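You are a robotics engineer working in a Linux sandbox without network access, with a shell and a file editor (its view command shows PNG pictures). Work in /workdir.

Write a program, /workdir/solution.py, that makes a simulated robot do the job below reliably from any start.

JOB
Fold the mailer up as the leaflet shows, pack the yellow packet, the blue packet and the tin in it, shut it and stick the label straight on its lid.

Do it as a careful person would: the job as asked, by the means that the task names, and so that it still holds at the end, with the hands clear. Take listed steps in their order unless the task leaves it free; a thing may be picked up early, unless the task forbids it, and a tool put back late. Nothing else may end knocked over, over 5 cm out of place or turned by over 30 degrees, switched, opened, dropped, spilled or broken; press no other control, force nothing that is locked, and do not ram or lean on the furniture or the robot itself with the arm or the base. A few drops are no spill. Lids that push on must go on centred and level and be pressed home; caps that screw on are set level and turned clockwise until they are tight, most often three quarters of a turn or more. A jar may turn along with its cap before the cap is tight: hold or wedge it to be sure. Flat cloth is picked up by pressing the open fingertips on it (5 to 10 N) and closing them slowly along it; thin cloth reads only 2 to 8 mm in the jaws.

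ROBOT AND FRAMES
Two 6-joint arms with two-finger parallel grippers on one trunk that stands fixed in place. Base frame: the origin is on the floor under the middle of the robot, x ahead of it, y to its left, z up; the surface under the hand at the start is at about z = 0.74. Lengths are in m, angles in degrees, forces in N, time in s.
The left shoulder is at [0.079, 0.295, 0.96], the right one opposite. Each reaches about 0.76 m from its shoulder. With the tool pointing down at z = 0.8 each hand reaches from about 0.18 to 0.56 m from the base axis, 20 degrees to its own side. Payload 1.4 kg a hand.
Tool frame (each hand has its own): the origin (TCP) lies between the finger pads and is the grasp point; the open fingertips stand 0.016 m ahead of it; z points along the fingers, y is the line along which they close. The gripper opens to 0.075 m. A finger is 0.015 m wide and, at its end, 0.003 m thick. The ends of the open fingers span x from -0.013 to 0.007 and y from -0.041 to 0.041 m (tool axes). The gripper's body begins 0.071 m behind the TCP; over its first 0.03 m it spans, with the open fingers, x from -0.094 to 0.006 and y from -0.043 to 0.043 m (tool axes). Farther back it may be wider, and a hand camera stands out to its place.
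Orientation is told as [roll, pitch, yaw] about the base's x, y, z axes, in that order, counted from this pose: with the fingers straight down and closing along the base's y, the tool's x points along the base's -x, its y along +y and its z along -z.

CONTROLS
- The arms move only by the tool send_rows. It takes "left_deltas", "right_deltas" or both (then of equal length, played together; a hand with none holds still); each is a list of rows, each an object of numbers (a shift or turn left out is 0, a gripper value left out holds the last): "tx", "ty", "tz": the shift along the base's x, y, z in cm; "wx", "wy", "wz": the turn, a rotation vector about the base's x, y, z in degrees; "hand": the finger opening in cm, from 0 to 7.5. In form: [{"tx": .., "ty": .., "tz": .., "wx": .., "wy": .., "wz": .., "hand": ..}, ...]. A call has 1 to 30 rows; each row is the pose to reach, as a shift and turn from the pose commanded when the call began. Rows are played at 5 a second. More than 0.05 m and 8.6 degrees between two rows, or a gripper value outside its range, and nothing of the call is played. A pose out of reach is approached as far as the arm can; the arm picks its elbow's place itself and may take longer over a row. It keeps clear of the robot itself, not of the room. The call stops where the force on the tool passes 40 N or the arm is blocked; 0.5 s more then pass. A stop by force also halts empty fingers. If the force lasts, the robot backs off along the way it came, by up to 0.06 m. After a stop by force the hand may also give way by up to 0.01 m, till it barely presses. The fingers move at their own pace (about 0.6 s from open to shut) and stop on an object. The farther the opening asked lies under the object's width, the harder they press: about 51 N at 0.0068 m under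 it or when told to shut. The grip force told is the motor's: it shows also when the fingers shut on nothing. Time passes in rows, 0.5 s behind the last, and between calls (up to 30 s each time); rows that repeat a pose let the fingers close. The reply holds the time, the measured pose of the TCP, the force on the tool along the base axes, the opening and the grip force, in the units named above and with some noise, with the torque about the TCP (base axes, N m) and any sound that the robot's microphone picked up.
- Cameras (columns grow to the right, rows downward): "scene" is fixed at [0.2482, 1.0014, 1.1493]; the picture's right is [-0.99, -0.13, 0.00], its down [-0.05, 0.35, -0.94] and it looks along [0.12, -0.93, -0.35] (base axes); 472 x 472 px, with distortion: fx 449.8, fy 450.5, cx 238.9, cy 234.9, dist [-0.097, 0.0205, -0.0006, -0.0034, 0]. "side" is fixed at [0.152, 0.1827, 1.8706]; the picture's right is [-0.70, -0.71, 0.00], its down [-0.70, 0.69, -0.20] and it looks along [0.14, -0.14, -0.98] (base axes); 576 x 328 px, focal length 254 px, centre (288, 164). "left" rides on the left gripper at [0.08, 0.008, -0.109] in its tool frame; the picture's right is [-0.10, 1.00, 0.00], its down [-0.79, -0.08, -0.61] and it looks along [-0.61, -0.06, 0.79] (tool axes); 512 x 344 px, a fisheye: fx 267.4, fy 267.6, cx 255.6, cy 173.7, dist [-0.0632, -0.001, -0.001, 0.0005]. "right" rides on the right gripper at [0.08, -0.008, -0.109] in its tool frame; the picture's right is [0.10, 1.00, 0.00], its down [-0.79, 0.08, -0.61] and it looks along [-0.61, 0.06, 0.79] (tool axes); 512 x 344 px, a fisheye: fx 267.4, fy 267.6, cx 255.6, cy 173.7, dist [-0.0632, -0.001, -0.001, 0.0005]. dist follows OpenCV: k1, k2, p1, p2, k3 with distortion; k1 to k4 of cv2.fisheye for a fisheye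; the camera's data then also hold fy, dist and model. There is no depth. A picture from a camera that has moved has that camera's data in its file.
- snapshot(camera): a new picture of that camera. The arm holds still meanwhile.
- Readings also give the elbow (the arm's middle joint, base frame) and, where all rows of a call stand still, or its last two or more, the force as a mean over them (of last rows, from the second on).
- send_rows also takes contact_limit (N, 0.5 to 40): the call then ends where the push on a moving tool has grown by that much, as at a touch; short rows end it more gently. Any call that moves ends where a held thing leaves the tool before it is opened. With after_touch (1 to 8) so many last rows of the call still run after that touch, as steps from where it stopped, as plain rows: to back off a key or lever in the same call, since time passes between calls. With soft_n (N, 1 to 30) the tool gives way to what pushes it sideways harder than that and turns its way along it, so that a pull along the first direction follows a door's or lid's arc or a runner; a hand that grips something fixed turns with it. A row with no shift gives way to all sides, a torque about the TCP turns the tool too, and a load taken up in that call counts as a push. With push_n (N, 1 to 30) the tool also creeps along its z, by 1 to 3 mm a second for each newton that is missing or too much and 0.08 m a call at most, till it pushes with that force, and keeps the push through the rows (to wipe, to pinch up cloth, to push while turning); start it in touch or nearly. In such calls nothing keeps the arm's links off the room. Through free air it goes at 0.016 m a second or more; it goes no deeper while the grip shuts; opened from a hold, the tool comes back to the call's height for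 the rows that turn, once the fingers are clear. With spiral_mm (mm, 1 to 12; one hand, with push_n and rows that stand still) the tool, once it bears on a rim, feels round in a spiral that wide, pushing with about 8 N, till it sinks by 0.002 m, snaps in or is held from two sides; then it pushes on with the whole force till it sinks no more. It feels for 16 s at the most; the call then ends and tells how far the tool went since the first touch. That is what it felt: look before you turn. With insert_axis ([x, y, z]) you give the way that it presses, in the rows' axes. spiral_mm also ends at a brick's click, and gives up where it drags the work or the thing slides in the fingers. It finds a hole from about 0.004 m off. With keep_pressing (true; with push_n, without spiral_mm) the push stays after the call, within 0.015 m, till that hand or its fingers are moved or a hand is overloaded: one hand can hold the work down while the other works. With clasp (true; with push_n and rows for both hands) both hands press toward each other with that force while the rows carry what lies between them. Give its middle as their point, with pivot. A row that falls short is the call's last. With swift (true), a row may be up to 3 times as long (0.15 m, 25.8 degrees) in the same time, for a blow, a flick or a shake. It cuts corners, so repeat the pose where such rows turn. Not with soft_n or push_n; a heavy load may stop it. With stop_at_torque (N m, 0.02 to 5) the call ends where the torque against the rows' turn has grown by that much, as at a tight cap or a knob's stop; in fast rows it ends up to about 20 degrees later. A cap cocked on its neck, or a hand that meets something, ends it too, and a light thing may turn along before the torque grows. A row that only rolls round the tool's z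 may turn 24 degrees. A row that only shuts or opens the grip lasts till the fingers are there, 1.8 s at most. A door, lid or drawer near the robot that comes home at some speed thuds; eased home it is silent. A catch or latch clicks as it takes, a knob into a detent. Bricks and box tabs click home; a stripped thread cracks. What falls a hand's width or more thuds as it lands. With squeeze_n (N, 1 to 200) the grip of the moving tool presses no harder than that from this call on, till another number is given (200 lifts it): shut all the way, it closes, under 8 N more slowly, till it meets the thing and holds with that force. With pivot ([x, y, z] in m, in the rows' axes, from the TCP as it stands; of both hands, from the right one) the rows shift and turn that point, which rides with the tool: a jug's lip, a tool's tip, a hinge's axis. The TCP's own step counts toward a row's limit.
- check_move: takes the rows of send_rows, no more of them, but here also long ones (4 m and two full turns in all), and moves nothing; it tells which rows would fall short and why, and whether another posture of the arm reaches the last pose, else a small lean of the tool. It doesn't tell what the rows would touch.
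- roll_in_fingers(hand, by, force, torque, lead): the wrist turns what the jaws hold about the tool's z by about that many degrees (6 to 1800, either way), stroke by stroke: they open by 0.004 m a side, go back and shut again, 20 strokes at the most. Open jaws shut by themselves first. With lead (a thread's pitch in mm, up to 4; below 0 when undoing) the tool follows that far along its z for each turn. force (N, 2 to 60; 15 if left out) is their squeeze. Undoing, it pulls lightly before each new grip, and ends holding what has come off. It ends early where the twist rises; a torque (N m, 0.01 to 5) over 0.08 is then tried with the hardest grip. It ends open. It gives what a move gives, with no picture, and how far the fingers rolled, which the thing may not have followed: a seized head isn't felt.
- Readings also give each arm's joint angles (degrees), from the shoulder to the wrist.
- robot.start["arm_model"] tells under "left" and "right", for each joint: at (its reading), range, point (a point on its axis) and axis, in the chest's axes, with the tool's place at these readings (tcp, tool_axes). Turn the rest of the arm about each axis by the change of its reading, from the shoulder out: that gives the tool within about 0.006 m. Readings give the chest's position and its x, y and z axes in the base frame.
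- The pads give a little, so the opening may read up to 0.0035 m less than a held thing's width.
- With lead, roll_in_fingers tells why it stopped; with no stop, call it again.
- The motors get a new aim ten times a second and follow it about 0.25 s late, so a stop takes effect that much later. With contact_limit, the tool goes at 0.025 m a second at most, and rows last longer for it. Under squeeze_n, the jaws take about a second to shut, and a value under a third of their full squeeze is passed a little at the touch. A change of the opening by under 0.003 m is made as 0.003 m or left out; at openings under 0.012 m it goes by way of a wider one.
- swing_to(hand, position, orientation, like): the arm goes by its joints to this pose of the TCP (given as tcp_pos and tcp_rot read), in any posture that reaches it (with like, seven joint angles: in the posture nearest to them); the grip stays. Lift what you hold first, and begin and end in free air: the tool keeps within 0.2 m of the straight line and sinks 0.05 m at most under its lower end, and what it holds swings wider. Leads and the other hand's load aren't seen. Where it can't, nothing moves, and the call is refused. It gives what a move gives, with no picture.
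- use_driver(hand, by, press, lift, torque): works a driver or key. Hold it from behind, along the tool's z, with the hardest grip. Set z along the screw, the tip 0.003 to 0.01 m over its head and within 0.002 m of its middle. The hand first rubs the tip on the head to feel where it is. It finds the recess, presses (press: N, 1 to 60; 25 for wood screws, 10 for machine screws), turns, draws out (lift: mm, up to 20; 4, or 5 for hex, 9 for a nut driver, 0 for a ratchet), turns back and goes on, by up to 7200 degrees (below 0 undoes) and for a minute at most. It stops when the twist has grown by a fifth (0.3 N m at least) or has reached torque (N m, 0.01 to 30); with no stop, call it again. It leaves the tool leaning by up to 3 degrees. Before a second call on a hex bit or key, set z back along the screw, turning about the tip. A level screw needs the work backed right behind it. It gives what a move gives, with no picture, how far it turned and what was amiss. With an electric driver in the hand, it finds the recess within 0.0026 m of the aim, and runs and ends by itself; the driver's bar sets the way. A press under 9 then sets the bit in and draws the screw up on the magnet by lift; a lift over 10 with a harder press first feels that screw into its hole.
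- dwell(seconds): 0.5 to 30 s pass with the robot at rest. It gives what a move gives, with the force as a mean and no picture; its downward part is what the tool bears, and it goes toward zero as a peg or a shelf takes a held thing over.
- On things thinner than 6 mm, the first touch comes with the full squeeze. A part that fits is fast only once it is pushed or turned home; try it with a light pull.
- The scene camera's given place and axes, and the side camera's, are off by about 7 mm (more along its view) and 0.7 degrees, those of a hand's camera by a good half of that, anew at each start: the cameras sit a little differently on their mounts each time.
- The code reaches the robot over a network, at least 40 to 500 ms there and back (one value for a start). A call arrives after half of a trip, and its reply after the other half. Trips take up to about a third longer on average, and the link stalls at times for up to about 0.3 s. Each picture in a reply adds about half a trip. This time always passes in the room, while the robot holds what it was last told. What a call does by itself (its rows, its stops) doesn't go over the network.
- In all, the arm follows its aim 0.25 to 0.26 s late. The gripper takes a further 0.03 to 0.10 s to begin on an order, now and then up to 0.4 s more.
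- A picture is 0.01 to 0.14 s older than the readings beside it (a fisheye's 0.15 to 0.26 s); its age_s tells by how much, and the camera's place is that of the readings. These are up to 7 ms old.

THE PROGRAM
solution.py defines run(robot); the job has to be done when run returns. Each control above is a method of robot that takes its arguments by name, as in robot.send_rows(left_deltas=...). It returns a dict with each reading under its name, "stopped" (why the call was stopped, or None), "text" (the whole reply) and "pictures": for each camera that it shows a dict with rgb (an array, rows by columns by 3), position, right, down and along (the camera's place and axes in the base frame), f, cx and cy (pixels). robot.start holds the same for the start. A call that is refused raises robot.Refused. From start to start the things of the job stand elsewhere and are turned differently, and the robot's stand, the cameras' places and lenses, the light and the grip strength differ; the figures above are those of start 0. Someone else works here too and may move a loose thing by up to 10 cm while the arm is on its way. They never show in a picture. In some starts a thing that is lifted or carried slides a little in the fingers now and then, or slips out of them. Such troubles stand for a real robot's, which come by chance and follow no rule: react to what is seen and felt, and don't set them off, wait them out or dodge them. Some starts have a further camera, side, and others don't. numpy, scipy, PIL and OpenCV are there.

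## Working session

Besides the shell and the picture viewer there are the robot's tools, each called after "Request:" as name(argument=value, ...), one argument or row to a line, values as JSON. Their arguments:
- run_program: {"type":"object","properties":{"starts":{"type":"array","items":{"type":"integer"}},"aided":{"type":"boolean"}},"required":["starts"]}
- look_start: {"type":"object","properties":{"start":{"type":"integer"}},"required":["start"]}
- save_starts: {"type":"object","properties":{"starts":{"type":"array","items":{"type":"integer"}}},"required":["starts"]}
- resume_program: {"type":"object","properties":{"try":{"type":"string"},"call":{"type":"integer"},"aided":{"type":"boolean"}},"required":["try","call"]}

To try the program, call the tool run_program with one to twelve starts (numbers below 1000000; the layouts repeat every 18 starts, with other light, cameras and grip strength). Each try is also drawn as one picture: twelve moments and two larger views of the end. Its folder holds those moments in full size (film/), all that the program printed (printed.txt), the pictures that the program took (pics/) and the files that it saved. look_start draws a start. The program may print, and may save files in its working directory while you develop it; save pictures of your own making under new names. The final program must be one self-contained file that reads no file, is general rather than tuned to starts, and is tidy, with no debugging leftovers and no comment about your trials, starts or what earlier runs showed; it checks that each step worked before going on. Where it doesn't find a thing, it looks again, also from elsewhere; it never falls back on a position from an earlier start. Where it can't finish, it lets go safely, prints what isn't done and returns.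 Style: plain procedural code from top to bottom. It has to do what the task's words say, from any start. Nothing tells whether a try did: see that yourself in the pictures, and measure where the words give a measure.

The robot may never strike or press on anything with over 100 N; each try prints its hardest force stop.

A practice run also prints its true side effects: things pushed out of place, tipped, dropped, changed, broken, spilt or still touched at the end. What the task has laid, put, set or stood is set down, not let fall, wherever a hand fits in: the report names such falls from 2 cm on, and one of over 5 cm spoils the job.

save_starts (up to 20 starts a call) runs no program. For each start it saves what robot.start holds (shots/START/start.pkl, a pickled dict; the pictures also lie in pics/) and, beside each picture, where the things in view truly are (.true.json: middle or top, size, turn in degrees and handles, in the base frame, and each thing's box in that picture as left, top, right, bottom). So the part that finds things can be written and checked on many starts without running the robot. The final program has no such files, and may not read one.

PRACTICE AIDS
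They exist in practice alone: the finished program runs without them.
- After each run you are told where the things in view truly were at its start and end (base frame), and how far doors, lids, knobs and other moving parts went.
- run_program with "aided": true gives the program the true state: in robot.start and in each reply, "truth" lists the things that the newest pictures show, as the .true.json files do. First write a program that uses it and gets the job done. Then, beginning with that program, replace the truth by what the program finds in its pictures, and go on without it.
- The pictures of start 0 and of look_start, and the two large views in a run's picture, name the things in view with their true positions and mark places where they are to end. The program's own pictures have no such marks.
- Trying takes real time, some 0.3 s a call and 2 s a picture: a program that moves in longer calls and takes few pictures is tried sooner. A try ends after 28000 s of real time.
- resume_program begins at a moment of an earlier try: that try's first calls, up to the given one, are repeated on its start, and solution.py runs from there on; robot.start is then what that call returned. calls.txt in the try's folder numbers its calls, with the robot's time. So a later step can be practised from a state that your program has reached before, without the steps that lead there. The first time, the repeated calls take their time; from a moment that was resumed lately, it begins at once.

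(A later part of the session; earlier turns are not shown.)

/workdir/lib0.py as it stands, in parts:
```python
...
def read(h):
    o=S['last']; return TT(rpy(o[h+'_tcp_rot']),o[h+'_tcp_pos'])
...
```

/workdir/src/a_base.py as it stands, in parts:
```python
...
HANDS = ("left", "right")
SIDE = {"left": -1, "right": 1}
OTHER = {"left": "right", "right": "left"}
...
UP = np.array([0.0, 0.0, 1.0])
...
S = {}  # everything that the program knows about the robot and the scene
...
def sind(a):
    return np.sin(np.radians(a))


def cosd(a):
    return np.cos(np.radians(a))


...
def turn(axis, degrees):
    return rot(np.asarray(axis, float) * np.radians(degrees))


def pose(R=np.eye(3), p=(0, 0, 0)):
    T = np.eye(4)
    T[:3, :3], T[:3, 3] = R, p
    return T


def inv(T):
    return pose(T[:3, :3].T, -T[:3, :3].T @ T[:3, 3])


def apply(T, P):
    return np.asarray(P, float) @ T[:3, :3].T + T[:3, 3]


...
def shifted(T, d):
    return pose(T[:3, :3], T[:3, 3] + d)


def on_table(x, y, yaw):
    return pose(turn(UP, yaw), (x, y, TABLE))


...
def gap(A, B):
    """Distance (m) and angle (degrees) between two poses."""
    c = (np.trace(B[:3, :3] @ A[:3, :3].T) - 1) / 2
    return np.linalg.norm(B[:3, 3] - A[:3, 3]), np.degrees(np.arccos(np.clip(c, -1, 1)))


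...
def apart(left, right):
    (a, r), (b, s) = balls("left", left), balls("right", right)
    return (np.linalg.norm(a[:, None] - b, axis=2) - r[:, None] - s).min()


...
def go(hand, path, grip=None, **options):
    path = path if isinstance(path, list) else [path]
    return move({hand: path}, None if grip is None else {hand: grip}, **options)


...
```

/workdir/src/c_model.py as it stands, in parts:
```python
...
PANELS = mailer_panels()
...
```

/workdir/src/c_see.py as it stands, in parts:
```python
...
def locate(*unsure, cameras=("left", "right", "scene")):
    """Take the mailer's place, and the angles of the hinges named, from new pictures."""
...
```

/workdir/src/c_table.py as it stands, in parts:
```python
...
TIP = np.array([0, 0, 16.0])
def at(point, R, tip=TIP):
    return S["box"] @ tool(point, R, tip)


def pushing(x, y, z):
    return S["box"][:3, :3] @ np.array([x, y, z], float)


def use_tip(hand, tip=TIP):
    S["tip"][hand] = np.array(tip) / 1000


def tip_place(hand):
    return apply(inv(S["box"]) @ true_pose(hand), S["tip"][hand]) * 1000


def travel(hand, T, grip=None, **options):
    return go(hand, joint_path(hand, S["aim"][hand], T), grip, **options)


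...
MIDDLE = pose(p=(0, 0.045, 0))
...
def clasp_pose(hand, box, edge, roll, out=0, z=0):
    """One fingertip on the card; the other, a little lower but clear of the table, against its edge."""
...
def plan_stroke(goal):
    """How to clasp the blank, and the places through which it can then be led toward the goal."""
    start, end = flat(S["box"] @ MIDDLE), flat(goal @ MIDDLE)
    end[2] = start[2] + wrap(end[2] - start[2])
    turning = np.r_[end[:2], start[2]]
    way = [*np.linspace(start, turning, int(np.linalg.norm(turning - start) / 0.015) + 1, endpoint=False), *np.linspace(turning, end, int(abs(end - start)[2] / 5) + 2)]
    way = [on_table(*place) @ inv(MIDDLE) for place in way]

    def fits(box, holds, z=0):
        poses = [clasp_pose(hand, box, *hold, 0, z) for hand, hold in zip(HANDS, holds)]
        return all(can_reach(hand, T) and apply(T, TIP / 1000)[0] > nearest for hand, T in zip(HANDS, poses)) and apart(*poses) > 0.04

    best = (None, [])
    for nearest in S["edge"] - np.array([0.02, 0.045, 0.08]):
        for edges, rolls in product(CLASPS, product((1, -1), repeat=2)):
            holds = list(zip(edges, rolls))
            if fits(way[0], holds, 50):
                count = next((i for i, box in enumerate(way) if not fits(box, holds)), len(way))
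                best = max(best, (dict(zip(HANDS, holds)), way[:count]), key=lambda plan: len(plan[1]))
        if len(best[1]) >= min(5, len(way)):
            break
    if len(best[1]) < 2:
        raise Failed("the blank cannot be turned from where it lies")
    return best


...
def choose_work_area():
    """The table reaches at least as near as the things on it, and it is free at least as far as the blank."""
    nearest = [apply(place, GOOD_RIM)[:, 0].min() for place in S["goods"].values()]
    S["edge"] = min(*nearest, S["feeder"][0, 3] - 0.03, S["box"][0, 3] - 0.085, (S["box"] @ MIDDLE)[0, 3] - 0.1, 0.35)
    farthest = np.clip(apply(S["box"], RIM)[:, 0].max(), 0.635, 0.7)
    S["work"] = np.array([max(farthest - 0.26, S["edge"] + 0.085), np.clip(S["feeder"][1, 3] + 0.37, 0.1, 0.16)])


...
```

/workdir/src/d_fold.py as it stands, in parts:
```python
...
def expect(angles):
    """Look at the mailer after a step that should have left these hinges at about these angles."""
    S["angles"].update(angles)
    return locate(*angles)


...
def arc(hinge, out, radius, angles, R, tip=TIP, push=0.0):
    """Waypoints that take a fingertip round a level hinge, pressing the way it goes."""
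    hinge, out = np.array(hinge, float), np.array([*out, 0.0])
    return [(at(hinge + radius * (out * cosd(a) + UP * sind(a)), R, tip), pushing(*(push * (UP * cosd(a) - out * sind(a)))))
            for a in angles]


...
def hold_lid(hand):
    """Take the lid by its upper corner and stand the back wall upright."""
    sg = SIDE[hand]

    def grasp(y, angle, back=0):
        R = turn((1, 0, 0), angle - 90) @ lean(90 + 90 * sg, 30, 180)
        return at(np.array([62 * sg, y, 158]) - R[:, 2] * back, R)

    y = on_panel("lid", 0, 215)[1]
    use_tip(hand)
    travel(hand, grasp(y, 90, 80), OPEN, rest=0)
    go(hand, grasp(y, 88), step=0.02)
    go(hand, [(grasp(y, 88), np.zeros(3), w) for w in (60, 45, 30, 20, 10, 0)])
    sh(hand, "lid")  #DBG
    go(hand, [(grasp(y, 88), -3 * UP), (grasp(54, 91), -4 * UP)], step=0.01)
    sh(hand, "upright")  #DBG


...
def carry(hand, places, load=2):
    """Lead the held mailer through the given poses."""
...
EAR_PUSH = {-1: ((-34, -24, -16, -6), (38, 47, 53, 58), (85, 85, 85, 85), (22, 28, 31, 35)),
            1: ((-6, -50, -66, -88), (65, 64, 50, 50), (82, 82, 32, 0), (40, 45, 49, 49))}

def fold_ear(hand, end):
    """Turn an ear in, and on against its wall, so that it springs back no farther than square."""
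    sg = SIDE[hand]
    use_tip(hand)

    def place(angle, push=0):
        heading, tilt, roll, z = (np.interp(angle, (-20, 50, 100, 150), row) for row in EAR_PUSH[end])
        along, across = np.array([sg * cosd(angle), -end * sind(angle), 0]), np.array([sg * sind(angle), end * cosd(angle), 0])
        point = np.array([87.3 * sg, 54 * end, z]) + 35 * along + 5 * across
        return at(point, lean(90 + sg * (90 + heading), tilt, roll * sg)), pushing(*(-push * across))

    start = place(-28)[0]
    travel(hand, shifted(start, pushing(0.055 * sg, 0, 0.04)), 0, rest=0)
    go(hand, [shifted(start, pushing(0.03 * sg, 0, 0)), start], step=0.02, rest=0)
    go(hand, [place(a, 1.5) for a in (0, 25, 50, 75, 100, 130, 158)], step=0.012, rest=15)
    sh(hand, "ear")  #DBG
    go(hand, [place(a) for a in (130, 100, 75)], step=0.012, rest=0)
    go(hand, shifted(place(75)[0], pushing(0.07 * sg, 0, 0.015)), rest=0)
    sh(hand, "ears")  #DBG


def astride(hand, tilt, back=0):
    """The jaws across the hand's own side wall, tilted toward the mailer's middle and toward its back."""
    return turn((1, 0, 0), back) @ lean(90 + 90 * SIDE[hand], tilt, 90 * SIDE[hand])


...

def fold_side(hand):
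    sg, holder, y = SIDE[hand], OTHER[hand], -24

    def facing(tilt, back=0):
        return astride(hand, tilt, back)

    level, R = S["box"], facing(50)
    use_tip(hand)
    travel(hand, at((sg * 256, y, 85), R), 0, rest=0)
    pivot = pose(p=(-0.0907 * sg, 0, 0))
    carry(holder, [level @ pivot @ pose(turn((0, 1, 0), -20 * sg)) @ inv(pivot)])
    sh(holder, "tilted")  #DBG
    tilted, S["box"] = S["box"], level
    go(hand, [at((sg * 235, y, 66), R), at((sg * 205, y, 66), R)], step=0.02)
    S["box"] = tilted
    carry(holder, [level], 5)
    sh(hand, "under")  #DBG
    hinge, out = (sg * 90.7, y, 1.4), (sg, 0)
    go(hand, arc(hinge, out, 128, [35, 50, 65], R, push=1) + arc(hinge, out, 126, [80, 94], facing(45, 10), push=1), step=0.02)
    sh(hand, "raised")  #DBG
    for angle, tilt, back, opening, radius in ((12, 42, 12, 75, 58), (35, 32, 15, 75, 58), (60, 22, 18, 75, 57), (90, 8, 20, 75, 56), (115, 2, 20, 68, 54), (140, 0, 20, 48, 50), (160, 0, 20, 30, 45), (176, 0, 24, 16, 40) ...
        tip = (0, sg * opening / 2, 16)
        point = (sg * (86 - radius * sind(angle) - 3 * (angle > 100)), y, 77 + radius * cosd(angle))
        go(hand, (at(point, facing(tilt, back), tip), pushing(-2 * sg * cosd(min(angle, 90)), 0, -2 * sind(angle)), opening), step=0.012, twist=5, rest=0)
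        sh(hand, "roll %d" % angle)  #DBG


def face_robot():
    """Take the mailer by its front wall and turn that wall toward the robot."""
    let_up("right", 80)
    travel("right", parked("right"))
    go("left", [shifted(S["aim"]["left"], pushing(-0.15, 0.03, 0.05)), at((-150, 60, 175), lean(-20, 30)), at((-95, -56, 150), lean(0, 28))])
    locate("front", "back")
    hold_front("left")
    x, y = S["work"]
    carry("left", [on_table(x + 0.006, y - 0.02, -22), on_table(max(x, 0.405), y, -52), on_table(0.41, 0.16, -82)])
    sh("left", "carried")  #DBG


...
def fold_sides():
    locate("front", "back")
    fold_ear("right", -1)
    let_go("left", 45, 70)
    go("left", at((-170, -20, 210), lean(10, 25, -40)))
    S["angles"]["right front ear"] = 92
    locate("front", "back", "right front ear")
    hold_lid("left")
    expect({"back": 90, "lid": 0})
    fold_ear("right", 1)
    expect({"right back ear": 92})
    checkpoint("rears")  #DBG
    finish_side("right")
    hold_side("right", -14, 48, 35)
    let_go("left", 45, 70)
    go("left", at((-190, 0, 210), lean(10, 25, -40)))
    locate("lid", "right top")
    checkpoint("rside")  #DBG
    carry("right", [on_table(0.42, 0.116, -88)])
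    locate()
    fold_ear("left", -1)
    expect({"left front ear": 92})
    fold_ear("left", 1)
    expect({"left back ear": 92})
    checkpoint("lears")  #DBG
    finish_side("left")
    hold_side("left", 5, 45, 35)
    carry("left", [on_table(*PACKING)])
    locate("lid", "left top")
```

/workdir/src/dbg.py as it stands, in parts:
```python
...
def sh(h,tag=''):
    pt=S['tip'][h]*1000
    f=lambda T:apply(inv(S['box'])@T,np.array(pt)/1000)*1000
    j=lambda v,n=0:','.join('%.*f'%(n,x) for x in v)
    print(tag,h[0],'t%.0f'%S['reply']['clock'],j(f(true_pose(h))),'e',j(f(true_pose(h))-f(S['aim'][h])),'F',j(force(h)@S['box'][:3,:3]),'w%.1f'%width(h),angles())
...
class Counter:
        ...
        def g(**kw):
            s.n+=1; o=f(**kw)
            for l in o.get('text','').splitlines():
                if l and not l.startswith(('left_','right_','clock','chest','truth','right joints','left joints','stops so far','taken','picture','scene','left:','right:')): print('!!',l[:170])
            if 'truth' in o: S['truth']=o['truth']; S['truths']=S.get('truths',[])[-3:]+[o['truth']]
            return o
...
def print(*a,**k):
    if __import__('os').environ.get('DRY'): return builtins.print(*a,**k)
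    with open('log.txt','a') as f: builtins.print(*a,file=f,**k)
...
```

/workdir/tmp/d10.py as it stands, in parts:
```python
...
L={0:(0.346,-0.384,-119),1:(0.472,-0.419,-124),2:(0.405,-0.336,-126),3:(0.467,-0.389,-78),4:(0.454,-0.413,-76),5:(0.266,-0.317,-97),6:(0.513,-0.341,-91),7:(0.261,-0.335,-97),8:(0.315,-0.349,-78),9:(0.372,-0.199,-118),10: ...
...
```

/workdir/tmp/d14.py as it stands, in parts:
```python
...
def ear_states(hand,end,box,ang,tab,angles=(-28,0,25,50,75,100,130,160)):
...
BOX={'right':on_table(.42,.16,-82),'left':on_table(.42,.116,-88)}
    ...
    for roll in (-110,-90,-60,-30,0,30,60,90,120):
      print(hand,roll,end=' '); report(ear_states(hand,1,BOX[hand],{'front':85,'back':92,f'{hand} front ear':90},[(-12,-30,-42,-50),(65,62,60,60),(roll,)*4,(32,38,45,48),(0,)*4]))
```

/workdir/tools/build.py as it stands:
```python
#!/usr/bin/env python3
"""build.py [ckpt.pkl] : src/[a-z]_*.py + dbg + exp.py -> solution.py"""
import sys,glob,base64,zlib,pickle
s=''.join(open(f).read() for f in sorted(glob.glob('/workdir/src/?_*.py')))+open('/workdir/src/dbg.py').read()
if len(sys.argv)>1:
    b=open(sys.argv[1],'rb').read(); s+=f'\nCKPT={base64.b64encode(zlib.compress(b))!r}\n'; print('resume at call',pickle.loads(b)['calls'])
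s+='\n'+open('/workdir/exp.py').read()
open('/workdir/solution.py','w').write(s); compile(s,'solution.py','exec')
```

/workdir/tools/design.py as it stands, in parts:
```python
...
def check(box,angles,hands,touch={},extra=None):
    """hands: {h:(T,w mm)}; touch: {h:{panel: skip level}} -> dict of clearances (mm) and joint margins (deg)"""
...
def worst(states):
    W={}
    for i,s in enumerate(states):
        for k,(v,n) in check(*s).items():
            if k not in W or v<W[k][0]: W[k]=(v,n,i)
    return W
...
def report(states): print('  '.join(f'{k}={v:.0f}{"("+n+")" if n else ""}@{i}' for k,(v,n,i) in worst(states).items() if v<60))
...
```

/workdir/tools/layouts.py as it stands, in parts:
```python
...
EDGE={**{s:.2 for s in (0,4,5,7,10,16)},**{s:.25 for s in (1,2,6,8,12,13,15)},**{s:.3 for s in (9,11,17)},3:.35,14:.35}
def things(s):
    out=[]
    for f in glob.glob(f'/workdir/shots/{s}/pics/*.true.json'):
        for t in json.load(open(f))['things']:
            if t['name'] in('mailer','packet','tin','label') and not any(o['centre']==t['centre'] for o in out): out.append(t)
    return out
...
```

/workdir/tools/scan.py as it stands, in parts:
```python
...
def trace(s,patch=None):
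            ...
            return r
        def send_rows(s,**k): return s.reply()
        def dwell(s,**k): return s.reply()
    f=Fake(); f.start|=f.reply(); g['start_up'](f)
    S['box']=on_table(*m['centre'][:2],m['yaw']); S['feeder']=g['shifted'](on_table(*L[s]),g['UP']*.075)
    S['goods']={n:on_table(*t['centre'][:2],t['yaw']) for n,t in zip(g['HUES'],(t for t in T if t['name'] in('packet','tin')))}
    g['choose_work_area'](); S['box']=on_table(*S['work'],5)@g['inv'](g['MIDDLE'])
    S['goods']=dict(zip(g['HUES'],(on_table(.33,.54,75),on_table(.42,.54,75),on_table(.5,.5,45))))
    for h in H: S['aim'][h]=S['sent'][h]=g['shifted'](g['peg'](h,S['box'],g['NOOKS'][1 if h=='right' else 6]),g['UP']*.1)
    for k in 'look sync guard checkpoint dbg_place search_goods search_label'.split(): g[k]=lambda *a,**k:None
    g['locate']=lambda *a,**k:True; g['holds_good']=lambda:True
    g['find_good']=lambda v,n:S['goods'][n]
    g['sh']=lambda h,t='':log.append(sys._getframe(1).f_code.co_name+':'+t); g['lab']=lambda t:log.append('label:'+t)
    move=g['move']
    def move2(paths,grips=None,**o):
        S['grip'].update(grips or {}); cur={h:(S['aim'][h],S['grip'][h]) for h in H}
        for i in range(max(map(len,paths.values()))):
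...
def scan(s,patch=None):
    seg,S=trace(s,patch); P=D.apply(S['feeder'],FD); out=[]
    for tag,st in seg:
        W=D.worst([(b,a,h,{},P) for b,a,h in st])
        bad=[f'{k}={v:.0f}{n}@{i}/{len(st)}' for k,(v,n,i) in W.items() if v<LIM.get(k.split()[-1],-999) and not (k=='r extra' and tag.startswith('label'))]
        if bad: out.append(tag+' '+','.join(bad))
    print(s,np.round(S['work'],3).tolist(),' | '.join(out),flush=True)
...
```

```bash
cd /workdir; cat src/e_lid.py src/f_label.py
```

```text
# ---------------------------------------------------------------- packing and shutting

def lean_lid():
    """Bend the lid back, out of the wrist's way, while the left hand holds its side wall."""
    use_tip("right")

    def place(angle, push=0):
        along, across = np.array([0, sind(angle), cosd(angle)]), np.array([0, cosd(angle), -sind(angle)])
        R = lean(135, np.interp(angle, (-12, 66), (70, 50)), 8)
        return at((45, 54, 74.5) + 75 * along - 4 * across, R), pushing(*(push * across))

    start = place(-25)[0]
    travel("right", shifted(start, pushing(0.05, -0.03, 0.01)), 0, rest=0)
    go("right", [start] + [place(a, 1.8) for a in (0, 20, 40, 64)], step=0.015)
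    sh("right", "leant")  #DBG
    go("right", [place(40), place(10), shifted(start, pushing(0.1, -0.03, 0.01))], step=0.025, rest=0)
    sh("right", "lean")  #DBG


def pack_good(name, layer):
    def held(x, z):
        return good_grasp(S["box"] @ pose(p=np.array([x, 0, z]) / 1000), tilt)

    floor = 3 + layer * GOOD[2]
    for _ in range(3):
        tilt = pick_good(name)
        glide("left", held(-270, 35))
        if holds_good():
            go("left", [held(-175, 35), held(-175, 92), held(0, 92)], rest=1)
        if holds_good():
            set_down(held(0, floor))
            go("left", [held(0, 92), held(-130, 92), held(-270, 70)], rest=0)
            sh("left", "packed")  #DBG
            del S["goods"][name]
            return
    raise Failed(f"the {name} slipped out again and again")


def hold_wing():
    """The left hand takes the upright lid by its faces, reaching over the flat wing."""
    def grasp(y, back=0):
        R = lean(0, 54, 180)
        return at(np.array([-66, y, np.interp(y, (54, 80), (126, 120))]) - R[:, 2] * back, R)

    use_tip("left")
    travel("left", grasp(78, 90), OPEN, rest=0)
    go("left", grasp(78), step=0.02)
    sh("left", "round")  #DBG
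    go("left", [(grasp(y), np.zeros(3), w) for y, w in ((74, 60), (68, 45), (62, 30), (58, 18), (55, 10), (54, 0))], squeeze_n=200)
    sh("left", "gripped")  #DBG
    grasp = grasp(54)
    go("left", (grasp, -4 * UP))
    sh("left", "lid")  #DBG


def fold_tuck():
    use_tip("right")
    hold = S["aim"]["left"]

    def place(angle, push=0):
        heading, tilt = (np.interp(angle, (-12, 70, 140), row) for row in ((182, 186, 174), (62, 52, 46)))
        along, across = np.array([0, -sind(angle), cosd(angle)]), np.array([0, cosd(angle), sind(angle)])
        hinge = (30, 54 - push * cosd(min(angle, 100)), 179)
        return at(hinge + 57 * along + 5 * across, lean(heading, tilt, -10)), pushing(*(-push * across))

    start = place(-20)[0]
    travel("right", shifted(start, pushing(0.075, -0.04, 0)), 0, rest=0)
    go("right", [shifted(start, pushing(0.065, 0, 0)), start], step=0.02, rest=0)
    push = 6.0
    for angle in (15, 35, 55, 75, 95, 117, 140):
        for _ in range(3):
            T, F = place(angle, push)
            move({"right": [(T, F)], "left": [(hold, pushing(0, 0.7 * push * cosd(angle), -3))]}, step=0.012)
            lag = (apply(T, TIP / 1000) - apply(true_pose("right"), TIP / 1000)) @ unit(F) * 1000
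            sh("right", "tuck %d %.1f" % (angle, push))  #DBG
            push = np.clip(push + 0.2 * lag, 2, 7.5)
            if lag < 7:
                break
    move({"right": [place(a) for a in (115, 90, 60)] + [shifted(place(60)[0], pushing(0.13, 0, 0))], "left": [(hold, -4 * UP)]}, step=0.015, rest=0)
    sh("right", "tucked")  #DBG


def fold_wing(hand, give=0):
    """Turn a wing in, and on against the lid, which gives way by so many degrees meanwhile."""
    sg = SIDE[hand]
    use_tip(hand)

    def place(angle, push=0):
        heading, tilt, roll, z = (np.interp(angle, (-18, 80, 162), row) for row in ((3, 2, -42), (54, 62, 75), (5, 41, 80), (136, 126, 136)))
        along, across = np.array([sg * cosd(angle), -sind(angle), 0]), np.array([sg * sind(angle), cosd(angle), 0])
        y = 54 + give * np.interp(angle, (-18, 20, 90, 162), (0.5, -0.3, 0, 1))
        return at((79.3 * sg, y, z) + 46 * along + 5 * across, lean(90 + sg * (90 + heading), tilt, roll * sg)), pushing(*(-push * across))

    start = place(-22)[0]
    go(hand, [shifted(start, pushing(0.055 * sg, -0.04, 0.005)), shifted(start, pushing(0.045 * sg, 0, 0.005)), start], 0, step=0.025, rest=0)
    go(hand, [place(a, 1.8) for a in (0, 25, 50, 80, 110, 140, 164)], step=0.012, rest=8)
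    sh(hand, "wing")  #DBG
    go(hand, [place(a) for a in (140, 110, 78)], step=0.012, rest=0)
    go(hand, shifted(place(78)[0], pushing(0.06 * sg, 0, 0)), rest=0)
    sh(hand, "winged")  #DBG


def nod_lid():
    """The left hand bends the lid forward so that it stays upright."""
    hold = inv(S["box"]) @ S["aim"]["left"]
    nod = folded({"back": 90, "lid": 24})["lid"] @ inv(folded({"back": 90})["lid"])
    go("left", [(S["box"] @ between(np.eye(4), nod, 0.5) @ hold, -4 * UP), (S["box"] @ nod @ hold, -4 * UP), (S["box"] @ hold, -4 * UP)], twist=4)


def shut_lid():
    """Pinch the tuck flap toward the lid, lead its edge in behind the front wall, and push the lid home."""
    hand = "left"
    use_tip(hand)

    def on_lid(angle, distance):
        return np.array([-10, 54 - distance * sind(angle) + 1.5 * cosd(angle), 74.5 + distance * cosd(angle) + 1.5 * sind(angle)])

    def place(angle, tilt, opening, load=1.0, lift=0):
        R = turn((1, 0, 0), tilt) @ lean(0, np.interp(angle, (0, 40), (34, 22)))
        along, across = np.array([0, -sind(angle), cosd(angle)]), np.array([0, cosd(angle), sind(angle)])
        return at(on_lid(angle, 75) + UP * lift, R, (0, opening / 2, 16)), pushing(*(-load * (1.5 * across + 2 * along))), opening

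    above = place(-15, 6, 68, 0, 72)[0]
    go(hand, [shifted(above, pushing(-0.12, 0, 0)), above], 68, rest=0)
    go(hand, place(-15, 3, 68, 0, 45), step=0.02, rest=0)
    go(hand, place(-12, 0, 66, 0.3), step=0.01)
    sh(hand, "over")  #DBG
    for angle, tilt, opening in ((5, 0, 52), (22, 0, 45), (40, 19, 44), (52, 30, 44), (65, 38, 44), (66, 24, 44), (68, 8, 44)):
        go(hand, place(angle, tilt, opening), step=0.01, twist=4)
        sh(hand, "shut %d" % angle)  #DBG
    go(hand, [place(68 + i, 8, 44 + 3 * i) for i in range(1, 7)])
    sh(hand, "shut 74")  #DBG
    for angle in (82, 91):
        T = place(angle, 6, 62)[0]
        go(hand, (T, -3.5 * UP), step=0.005)
        sh(hand, "shut %d" % angle)  #DBG
    go(hand, (T, -8 * UP), rest=5)
    sh(hand, "pressed")  #DBG
    go(hand, [T, shifted(T, UP * 0.06)], step=0.006)
    sh(hand, "shut")  #DBG


def pack():
    lean_lid()
    let_go("left", 40, 70)
    go("left", at((-190, -20, 110), lean(0, 20)))
    expect({"lid": -24})
    checkpoint("lean")  #DBG
    for layer in range(len(HUES)):
        name = min(S["goods"], key=lambda name: gap(S["goods"][name], S["box"])[0])
        pack_good(name, layer)
        locate("lid")


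def fold_flaps():
    hold_wing()
    nod_lid()
    expect({"lid": 0})
    fold_tuck()
    expect({"tuck": 74})
    fold_wing("right")
    expect({"right wing": 90})
    grasp = at((30, -55, 51), lean(180, 50))
    travel("right", shifted(backed(grasp, 20), pushing(0, -0.008, 0.05)), 30, rest=0)
    go("right", grasp, step=0.02)
    go("right", grasp, 0)
    go("right", (grasp, -4 * UP))
    sh("right", "front")  #DBG
    let_go("left", 40, 105)
    locate("lid")
    fold_wing("left", 14)
    go("right", grasp, 30)
    go("right", [shifted(backed(grasp, 30), UP * 0.04), shifted(grasp, pushing(0.13, 0, 0.05))])
    expect({"left wing": 90, "lid": 0})


def shut():
    shut_lid()
    S["angles"]["tuck"] = 88
    go("left", shifted(S["aim"]["left"], pushing(-0.06, 0, 0.04)))
    expect({"lid": 91})


# ---------------------------------------------------------------- the label

FREE = 72  # mm of the label that stick out of the jaws


def label_pose(frame, way, y, z, pitch, opening=0, finger=-1, down=0):
    """A waypoint for the finger on the label's sticky side (-1) or on its face (1); way is the tool's roll and skew."""
    R = turn((1, 0, 0), -pitch) @ turn(UP, way[1]) @ axes((0, 1, 0), (way[0], 0, 0))
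    return frame @ tool((0, y, z), R, (0, finger * np.sign(R[1, 1]) * opening / 2, 16)), -down * UP, opening


def lid_frame(box):
    return box @ pose(p=(0.012, 0, 0.075))


def label_ease(box, way):
    """How well within reach the label can be taken and laid this way."""
    taking = [label_pose(S["feeder"], way, y, z, 76, opening)[0] for y, z, opening in ((-50, 45, 70), (-50, -9, 70), (-28, 10, 0), (30, 110, 0))]
    laying = [label_pose(lid_frame(box), way, *values)[0] for values in ((10, 77, 60), (-22, 9, 60), (-22, 9, 90, 30), (8, 0, 95, 75, 1), (8, 40, 90, 75, 1))]
    stand = min((from_block(centres, (0, 0, 0.865), (0.145, 0.45, 0.03)) - radii).min() for centres, radii in (balls("right", T) for T in taking))
    return min(20, stand * 1000 - 12, *(spare("right", T) for T in taking + laying)) - 0.2 * abs(way[1])


LABEL_WAYS = [(roll, skew) for roll in (1, -1) for skew in range(-20, 21, 5)]


def push_mailer(goal):
    """Push the shut mailer to the right with the open left fingers."""
    R, start = lean(0, 45), S["box"]
    use_tip("left")
    glide("left", at((-165, 0, 150), lean(0, 40)), 70)
    go("left", at((-120, 0, 25), R), rest=0)
    go("left", [between(start, goal, s) @ tool((-90, 0, 25), R) for s in np.linspace(0, 1, 6)], step=0.012)
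    S["box"] = goal
    go("left", [at((-120, 0, 40), R), at((-165, 0, 150), lean(0, 40))])


def take_label(way):
    def near(y, z, opening):
        return label_pose(S["feeder"], way, y, z, 76, opening)

    use_tip("right")
    glide("right", near(-50, 45, 70)[0], 70)
    look("right")  #DBG
    go("right", [near(-50, 5, 70), near(-50, -9, 70)], step=0.008)
    go("right", near(-42, -5, 64), step=0.002, rest=0)
    go("right", near(-36, 5, 50), step=0.003, rest=0)
    go("right", [near(-29, 10, 34), near(-28, 10, 20)], step=0.002, rest=0)
    lab("up")  #DBG
    go("right", [near(-28, 10, opening) for opening in (15, 10, 5, 0)], rest=4)
    lab("pinch")  #DBG
    go("right", near(-20, 40, 0), step=0.005, rest=0)
    go("right", [near(10, 70, 0), near(30, 110, 0)], step=0.008)
    lab("off")  #DBG


def lay_label(way):
    """Set the label's free end on the lid, roll it down, and peel the fingers off it."""
    def place(*values):
        return label_pose(lid_frame(S["box"]), way, *values)

    def swung(angle, radius, lift=0):
        return place(46.5 - radius * cosd(angle), radius * sind(angle) + lift, 60)

    glide("right", swung(60, FREE, 25)[0])
    lab("above")  #DBG
    go("right", swung(60, FREE, -1), step=0.004)
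    go("right", [swung(angle, FREE - less) for angle, less in ((50, 1), (40, 1.5), (30, 2), (20, 2.5), (8, 3))], step=0.005)
    lab("laid")  #DBG
    go("right", [place(-22, 9, 60 + opening, opening) for opening in range(6, 31, 6)], step=0.005)
    go("right", [place(8, 0, 95, 30, 1), place(8, 0, 95, 30, 1, 4)], step=0.004)
    go("right", [place(8, 0, 95, opening, 1, 4) for opening in range(33, 76, 3)])
    go("right", [place(8, 0, 95, 75, 1), place(8, 40, 90, 75, 1)], step=0.006)
    lab("lifted")  #DBG


def press_label(way):
    for y in (-36, -18, 0, 18, 38):
        above, on, pressed = (label_pose(lid_frame(S["box"]), way, y, z, 90, 0, 1, down) for z, down in ((8, 0), (0, 0), (0, 5)))
        go("right", above, rest=0)
        go("right", [on, pressed, pressed, on, above], step=0.004, rest=0)
    go("right", label_pose(lid_frame(S["box"]), way, 0, 50, 70)[0])
    lab("pressed")  #DBG


def label_mailer():
    search_label()
    glide("right", parked("right"))
    x, y = S["box"][0, 3], max(S["feeder"][1, 3] + 0.21, -0.06)
    goals = [on_table(x, y, yaw) for yaw in (-82, -72, -62)]
    push_mailer(max(goals, key=lambda box: max(label_ease(box, way) for way in LABEL_WAYS)))
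    locate()
    glide("left", parked("left"), OPEN)
    checkpoint("pushed")  #DBG
    way = max(LABEL_WAYS, key=lambda way: label_ease(S["box"], way))
    print("#DBG way", way, label_ease(S["box"], way), flat(S["box"]))
    take_label(way)
    lay_label(way)
    press_label(way)
    glide("right", parked("right"), OPEN)
```

```bash
cd /workdir; sed -i 's/np.array(\[0.02, 0.045, 0.08\])/np.arange(0.02, 0.12, 0.03)/' src/c_table.py; python3 tmp/p1.py | cut -d'|' -f2 | tr '\n' ';'; python3 - <<'E'
s=open('/workdir/tools/scan.py').read()
s=s.replace("g['shifted'](g['peg'](h,S['box'],g['NOOKS'][1 if h=='right' else 6]),g['UP']*.1)","g['clasp_pose'](h,S['box'],(0,297.5,270) if h=='left' else (0,-126,90),1 if h=='left' else 1,0,100)")
open('/workdir/tools/scan.py','w').write(s)
E
python3 - <<'E'
import sys; sys.path.insert(0,'/workdir/tools'); sys.path.insert(0,'/workdir/tmp')
from design import *
import design as D
from layouts import things,EDGE
from d10 import L
for s in range(18):
    T=things(s); m=[t for t in T if t['name']=='mailer'][0]
    S['box']=on_table(*m['centre'][:2],m['yaw']); S['feeder']=shifted(on_table(*L[s]),UP*.075)
    S['goods']={str(i):on_table(*t['centre'][:2],t['yaw']) for i,t in enumerate(t for t in T if t['name'] in('packet','tin'))}
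    choose_work_area(); goal = on_table(*S["work"], 5) @ inv(MIDDLE); line=''
    for _ in range(8):
        if gap(S["box"], goal)[0] < 0.018 and gap(S["box"], goal)[1] < 5: break
        holds,way=plan_stroke(goal); S['box']=way[-1]
        over=max(EDGE[s]-apply(clasp_pose(h,b,*holds[h]),TIP/1000)[0] for h in HANDS for b in way)
        W=worst([(b,{},{h:(clasp_pose(h,b,*holds[h]),16) for h in HANDS},{h:{n:1 for n in PANELS} for h in HANDS}) for b in way[::3]+way[-1:]])
        line+=' [%s/%s o%.0f h%.0f t%.0f]'%(holds['left'][0][:2],(holds['left'][1],holds['right'][1]),over*1000,W['hands'][0],min(W['l table'][0],W['r table'][0]))
    print(s,line)
E
```

```text
 17:5 feeder 112 0.2s; 33:20 5:5 feeder 132 0.2s; 2:144 7:144 7:144 25:30 7:5 feeder 3 0.4s; 23:-29 9:5 feeder 56 0.2s; 26:-19 7:5 feeder 36 0.2s; 6:5 feeder 123 0.2s; 22:-33 10:5 feeder 0 0.2s; 26:-10 5:5 feeder 127 0.3s; 13:-33 10:5 feeder 98 0.2s; 7:144 24:35 8:5 feeder 17 0.2s; 21:-10 5:5 feeder 28 0.2s; 9:61 10:24 6:5 feeder 19 0.2s; 21:20 5:5 feeder 151 0.2s; 16:5 feeder 113 0.2s; 19:-33 10:5 feeder 16 0.2s; 32:-29 9:5 feeder 31 0.3s; 15:5 feeder 59 0.2s; 15:24 6:5 feeder 75 0.1s;0  [(42, 297.5)/(-1, 1) o-140 h304 t43]
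1  [(137.5, -86)/(-1, 1) o-50 h150 t27] [(42, 297.5)/(-1, 1) o-83 h316 t43]
2  [(42, -126)/(-1, 1) o-29 h320 t40] [(143.5, 188)/(-1, 1) o-4 h143 t40] [(-42, -126)/(-1, 1) o-79 h305 t27] [(137.5, 86)/(-1, 1) o-57 h149 t27] [(42, 297.5)/(-1, 1) o-104 h315 t27]
3  [(-137.5, 86)/(-1, 1) o4 h158 t27] [(42, 297.5)/(-1, 1) o-47 h307 t37]
4  [(-137.5, 86)/(-1, 1) o-90 h152 t27] [(-42, 297.5)/(-1, 1) o-107 h292 t50]
5  [(137.5, 86)/(-1, -1) o-50 h49 t46]
6  [(-137.5, 86)/(-1, 1) o-103 h161 t27] [(-42, 297.5)/(-1, 1) o-66 h258 t46]
7  [(-137.5, 86)/(-1, 1) o-54 h151 t27] [(137.5, 86)/(1, -1) o-42 h44 t39]
8  [(-137.5, 86)/(-1, 1) o-103 h161 t27] [(-42, 297.5)/(-1, 1) o-65 h258 t46]
9  [(-42, -126)/(-1, -1) o4 h255 t44] [(137.5, 86)/(-1, 1) o26 h140 t27] [(42, 297.5)/(-1, 1) o1 h316 t27]
10  [(-137.5, 86)/(-1, 1) o-54 h152 t27] [(137.5, 86)/(1, -1) o-42 h44 t39]
11  [(137.5, 86)/(-1, 1) o-36 h156 t43] [(137.5, -86)/(-1, 1) o-69 h151 t27] [(42, 297.5)/(-1, 1) o-75 h315 t27]
12  [(137.5, -86)/(-1, 1) o-47 h150 t27] [(42, 297.5)/(-1, 1) o-81 h316 t44]
13  [(-42, 297.5)/(-1, 1) o-49 h238 t29]
14  [(-137.5, 86)/(-1, 1) o-3 h161 t27] [(42, 297.5)/(-1, 1) o-36 h304 t33]
15  [(-137.5, 86)/(-1, 1) o-96 h154 t27] [(-42, 297.5)/(-1, 1) o-74 h272 t47]
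16  [(42, 297.5)/(-1, 1) o-65 h189 t44]
17  [(137.5, -86)/(-1, 1) o-67 h151 t27] [(42, 297.5)/(-1, 1) o-72 h315 t27]
```

```bash
cd /workdir; python3 - <<'E'
s=open('src/c_table.py').read()
s=s.replace("and apart(*poses) > 0.04","and apart(*poses) > 0.07")
open('src/c_table.py','w').write(s)
s=open('src/d_fold.py').read()
a=s.index('def fold_side(hand):'); b=s.index('def face_robot():')
s=s[:a]+'''def stand_back_wall():
    """The left hand, which holds the lid, keeps the back wall upright wherever the mailer has slid."""
    for _ in range(3):
        lean_back = tip_place("left")[1] - 53
        print("#DBG lean", lean_back)
        if abs(lean_back) < 5:
            return
        go("left", [(S["aim"]["left"], -7 * UP), (shifted(S["aim"]["left"], pushing(0, -lean_back / 1000, 0)), -7 * UP)], step=0.01)
        locate()


def lift_flap(hand, y):
    """Tip the mailer with the other hand, so that this one's fingertips get under the side flap."""
    sg, holder, level, R = SIDE[hand], OTHER[hand], S["box"], astride(hand, 50)
    edge, angle = (137.5, 15) if hand == "right" else (90.7, 18)
    pivot = pose(p=(-edge * sg / 1000, 0, 0))
    use_tip(hand)
    travel(hand, at((sg * 260, y, 85), R), 0, rest=0)
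    carry(holder, [level @ pivot @ pose(turn((0, 1, 0), -angle * sg)) @ inv(pivot)], 4)
    sh(holder, "tilted")  #DBG
    tilted, S["box"] = S["box"], level
    go(hand, [at((sg * 240, y, 66), R), at((sg * 205, y, 66), R)], step=0.02)
    S["box"] = tilted
    carry(holder, [level], 7)
    sh(hand, "under")  #DBG
    expect({f"{hand} outer": 30})


def fold_side(hand):
    sg, y = SIDE[hand], -24

    def facing(tilt, back=0):
        return astride(hand, tilt, back)

    lift_flap(hand, y)
    if hand == "right":
        stand_back_wall()
    hinge, out = (sg * 90.7, y, 1.4), (sg, 0)
    go(hand, arc(hinge, out, 126, [35, 50, 65], facing(50), push=1) + arc(hinge, out, 124, [80, 94], facing(45, 10), push=1), step=0.02)
    sh(hand, "raised")  #DBG
    for angle, tilt, back, opening, radius in ((12, 42, 12, 75, 55), (35, 32, 15, 75, 57), (60, 22, 18, 75, 57), (90, 8, 20, 75, 56), (115, 2, 20, 68, 54), (140, 0, 20, 48, 50), (160, 0, 20, 30, 45), (176, 0, 24, 16, 40)):
        tip = (0, sg * opening / 2, 16)
        point = (sg * (86 - radius * sind(angle) - 3 * (angle > 100)), y, 77 + radius * cosd(angle))
        go(hand, (at(point, facing(tilt, back), tip), pushing(-2 * sg * cosd(min(angle, 90)), 0, -2 * sind(angle)), opening), step=0.012, twist=5, rest=0)
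        sh(hand, "roll %d" % angle)  #DBG


'''+s[b:]
s=s.replace('''    go(hand, [(grasp(y, 88), -3 * UP), (grasp(54, 91), -4 * UP)], step=0.01)''','''    go(hand, [(grasp(y, 88), -7 * UP), (grasp(54, 91), -7 * UP)], step=0.01)''')
s=s.replace('''    expect({"back": 90, "lid": 0})
    fold_ear("right", 1)''','''    expect({"back": 90, "lid": 0})
    stand_back_wall()
    fold_ear("right", 1)''')
s=s.replace('''    fold_ear("left", -1)
    expect({"left front ear": 92})
    fold_ear("left", 1)
    expect({"left back ear": 92})''','''    fold_ear("left", 1)
    expect({"left back ear": 92})
    fold_ear("left", -1)
    expect({"left front ear": 92})''')
open('src/d_fold.py','w').write(s)
E
python3 tmp/p1.py | cut -d'|' -f2 | tr '\n' ';'; python3 tools/build.py; python3 tools/scan.py 5 9 16 14
```

```text
 17:5 feeder 112 0.2s; 33:20 5:5 feeder 132 0.2s; 2:144 7:144 7:144 25:30 7:5 feeder 3 0.4s; 23:-29 9:5 feeder 56 0.2s; 26:-19 7:5 feeder 36 0.3s; 6:5 feeder 123 0.1s; 22:-33 10:5 feeder 0 0.2s; 26:-10 5:5 feeder 127 0.3s; 13:-33 10:5 feeder 98 0.2s; 7:144 24:35 8:5 feeder 17 0.3s; 21:-10 5:5 feeder 28 0.2s; 9:61 10:24 6:5 feeder 19 0.2s; 21:20 5:5 feeder 151 0.2s; 16:5 feeder 113 0.2s; 19:-33 10:5 feeder 16 0.2s; 32:-29 9:5 feeder 31 0.3s; 15:5 feeder 59 0.2s; 15:24 6:5 feeder 75 0.1s;5 [0.383, 0.1] scoop:swung l joint=-50q6@0/47 | fold_front:up hands=30@4/5 | fold_front:over hands=42@0/23 | fold_front:done hands=39@1/4 | fold_back:over hands=36@4/8 | fold_ear:ear hands=7@45/46 | fold_side:roll 115 hands=31@0/1 | fold_side:roll 140 hands=32@0/1 | fold_side:roll 160 hands=40@0/1 | fold_side:roll 176 hands=40@0/1 | seat_tabs:levered hands=40@0/11 | set_down:set hands=42@40/43 | pack_good:packed hands=43@0/14 | set_down:set hands=43@44/47 | pack_good:packed hands=44@0/14
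9 [0.405, 0.16] scoop:swung l joint=-39q6@0/48 | fold_front:up hands=30@4/5 | fold_front:over hands=42@0/23 | fold_front:done hands=39@1/4 | fold_back:behind l joint=7q4@3/14 | fold_back:over hands=36@4/8 | lift_flap:tilted r extra=4@10/19 | fold_ear:ear hands=7@45/46 | fold_side:roll 115 hands=31@0/1 | fold_side:roll 140 hands=32@0/1 | fold_side:roll 160 hands=40@0/1 | fold_side:roll 176 hands=40@0/1 | seat_tabs:levered hands=40@0/11 | set_down:set hands=42@40/43 | pack_good:packed hands=43@0/14 | set_down:set hands=43@44/47 | pack_good:packed hands=44@0/14 | label:pressed r joint=4far@25/33
16 [0.375, 0.136] scoop:swung l joint=-41q6@0/48 | fold_front:up hands=30@4/5 | fold_front:over hands=42@0/23 | fold_front:done hands=39@1/4 | fold_back:over hands=36@4/8 | fold_back:done r extra=6@9/11 | hold_front:grasp r extra=8@0/52 | face_robot:carried l plate=26@3/10 | fold_ear:ear hands=7@45/46 | fold_side:roll 115 hands=31@0/1 | fold_side:roll 140 hands=32@0/1 | fold_side:roll 160 hands=40@0/1 | fold_side:roll 176 hands=40@0/1 | seat_tabs:levered hands=40@0/11 | set_down:set hands=42@40/43 | pack_good:packed hands=43@0/14 | set_down:set hands=43@44/47 | pack_good:packed hands=44@0/14
14 [0.44, 0.1] scoop:swung l joint=-52q6@0/49 | fold_front:up hands=30@4/5 | fold_front:over hands=42@0/23 | fold_front:done hands=39@1/4 | fold_back:over hands=36@4/8 | fold_ear:ear hands=7@45/46 | fold_side:roll 115 hands=31@0/1 | fold_side:roll 140 hands=32@0/1 | fold_side:roll 160 hands=40@0/1 | fold_side:roll 176 hands=40@0/1 | seat_tabs:levered hands=40@0/11 | set_down:set hands=42@40/43 | pack_good:packed hands=43@0/14 | set_down:set hands=43@44/47 | pack_good:packed hands=44@0/14
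```

```bash
cd /workdir; cat > tmp/t.py <<'E'
import sys; sys.path.insert(0,'/workdir/tmp')
import d14
from d14 import *
d14.KN=(-20,50,100,150)
B=BOX['left']; S['box']=B
for hold in ((87.5,-14,48,0,35),(87.5,-14,48,14,35),(87.5,-14,48,22,25)):
 H=at(hold[:3],astride('right',*hold[3:]))
 for hd,tl,rl in (((-66,-88),(50,50),(32,0)),((-60,-74),(52,52),(32,0)),((-56,-66),(55,55),(45,10))):
  print(hold,hd,tl,rl)
  for hand,fe in (('left',0),('right',90)):
    st=ear_states(hand,1,BOX[hand],{'front':86,'back':91,f'{hand} front ear':fe},[(-6,-50,*hd),(65,64,*tl),(82,82,*rl),(40,45,49,49),(0,)*4],(-28,25,50,75,100,130,158))
    if hand=='left':
        print('   hands',[round(check(s[0],s[1],s[2]|{'right':(H,8)})['hands'][0]) for s in st],end=' ')
    elif hold[3]: continue
    report(st); print('     w/o ears',[round(check(s[0],s[1],s[2],{hand:{hand+' back ear':3,hand+' front ear':3}})[hand[0]+' card'][0]) for s in st])
E
python3 tmp/t.py
```

```text
(87.5, -14, 48, 0, 35) (-66, -88) (50, 50) (32, 0)
   hands [133, 121, 94, 99, 103, 50, 7] l card=8(lid)@6  l table=34@0  l joint=23(q5)@0
     w/o ears [19, 24, 25, 15, 15, 17, 8]
r card=4(right front ear)@5  r table=34@0  r joint=29(far)@0  r extra=32@2
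     w/o ears [19, 25, 24, 15, 15, 17, 8]
(87.5, -14, 48, 0, 35) (-60, -74) (52, 52) (32, 0)
   hands [133, 121, 94, 103, 111, 76, 40] l card=6(lid)@6  l table=34@0  l joint=23(q5)@0
     w/o ears [19, 24, 25, 14, 12, 12, 6]
r card=5(right front ear)@4  r table=34@0  r joint=29(far)@0  r extra=32@2
     w/o ears [19, 25, 24, 14, 12, 12, 6]
(87.5, -14, 48, 0, 35) (-56, -66) (55, 55) (45, 10)
   hands [133, 121, 94, 100, 103, 100, 70] l card=5(left wing)@6  l table=31@6  l joint=23(q5)@0
     w/o ears [19, 24, 25, 18, 13, 10, 5]
r card=4(right front ear)@5  r table=31@6  r joint=29(far)@0  r extra=32@2
     w/o ears [19, 25, 24, 17, 13, 10, 5]
(87.5, -14, 48, 14, 35) (-66, -88) (50, 50) (32, 0)
   hands [114, 102, 90, 85, 80, 64, 22] l card=8(lid)@6  l table=34@0  l joint=23(q5)@0
     w/o ears [19, 24, 25, 15, 15, 17, 8]
(87.5, -14, 48, 14, 35) (-60, -74) (52, 52) (32, 0)
   hands [114, 102, 90, 89, 88, 63, 34] l card=6(lid)@6  l table=34@0  l joint=23(q5)@0
     w/o ears [19, 24, 25, 14, 12, 12, 6]
(87.5, -14, 48, 14, 35) (-56, -66) (55, 55) (45, 10)
   hands [114, 102, 90, 91, 83, 77, 50] l card=5(left wing)@6  l table=31@6  l joint=23(q5)@0
     w/o ears [19, 24, 25, 18, 13, 10, 5]
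(87.5, -14, 48, 22, 25) (-66, -88) (50, 50) (32, 0)
   hands [118, 99, 102, 90, 84, 68, 42] l card=8(lid)@6  l table=34@0  l joint=23(q5)@0
     w/o ears [19, 24, 25, 15, 15, 17, 8]
(87.5, -14, 48, 22, 25) (-60, -74) (52, 52) (32, 0)
   hands [118, 99, 102, 93, 92, 67, 37] l card=6(lid)@6  l table=34@0  l joint=23(q5)@0
     w/o ears [19, 24, 25, 14, 12, 12, 6]
(87.5, -14, 48, 22, 25) (-56, -66) (55, 55) (45, 10)
   hands [118, 99, 102, 91, 89, 80, 52] l card=5(left wing)@6  l table=31@6  l joint=23(q5)@0
     w/o ears [19, 24, 25, 18, 13, 10, 5]
```

```bash
cd /workdir; sed -i 's/1: ((-6, -50, -66, -88), (65, 64, 50, 50), (82, 82, 32, 0), (40, 45, 49, 49))}/1: ((-6, -50, -56, -66), (65, 64, 55, 56), (82, 82, 45, 10), (40, 45, 49, 49))}/; s/for a in (0, 25, 50, 75, 100, 130, 158)/for a in (0, 25, 50, 75, 100, 130, 156)/' src/d_fold.py; python3 tools/build.py; python3 tools/scan.py 9 | tr '|' '\n' | grep -E 'ear|lift'
```

```text
 lift_flap:tilted r extra=3@12/20 
```

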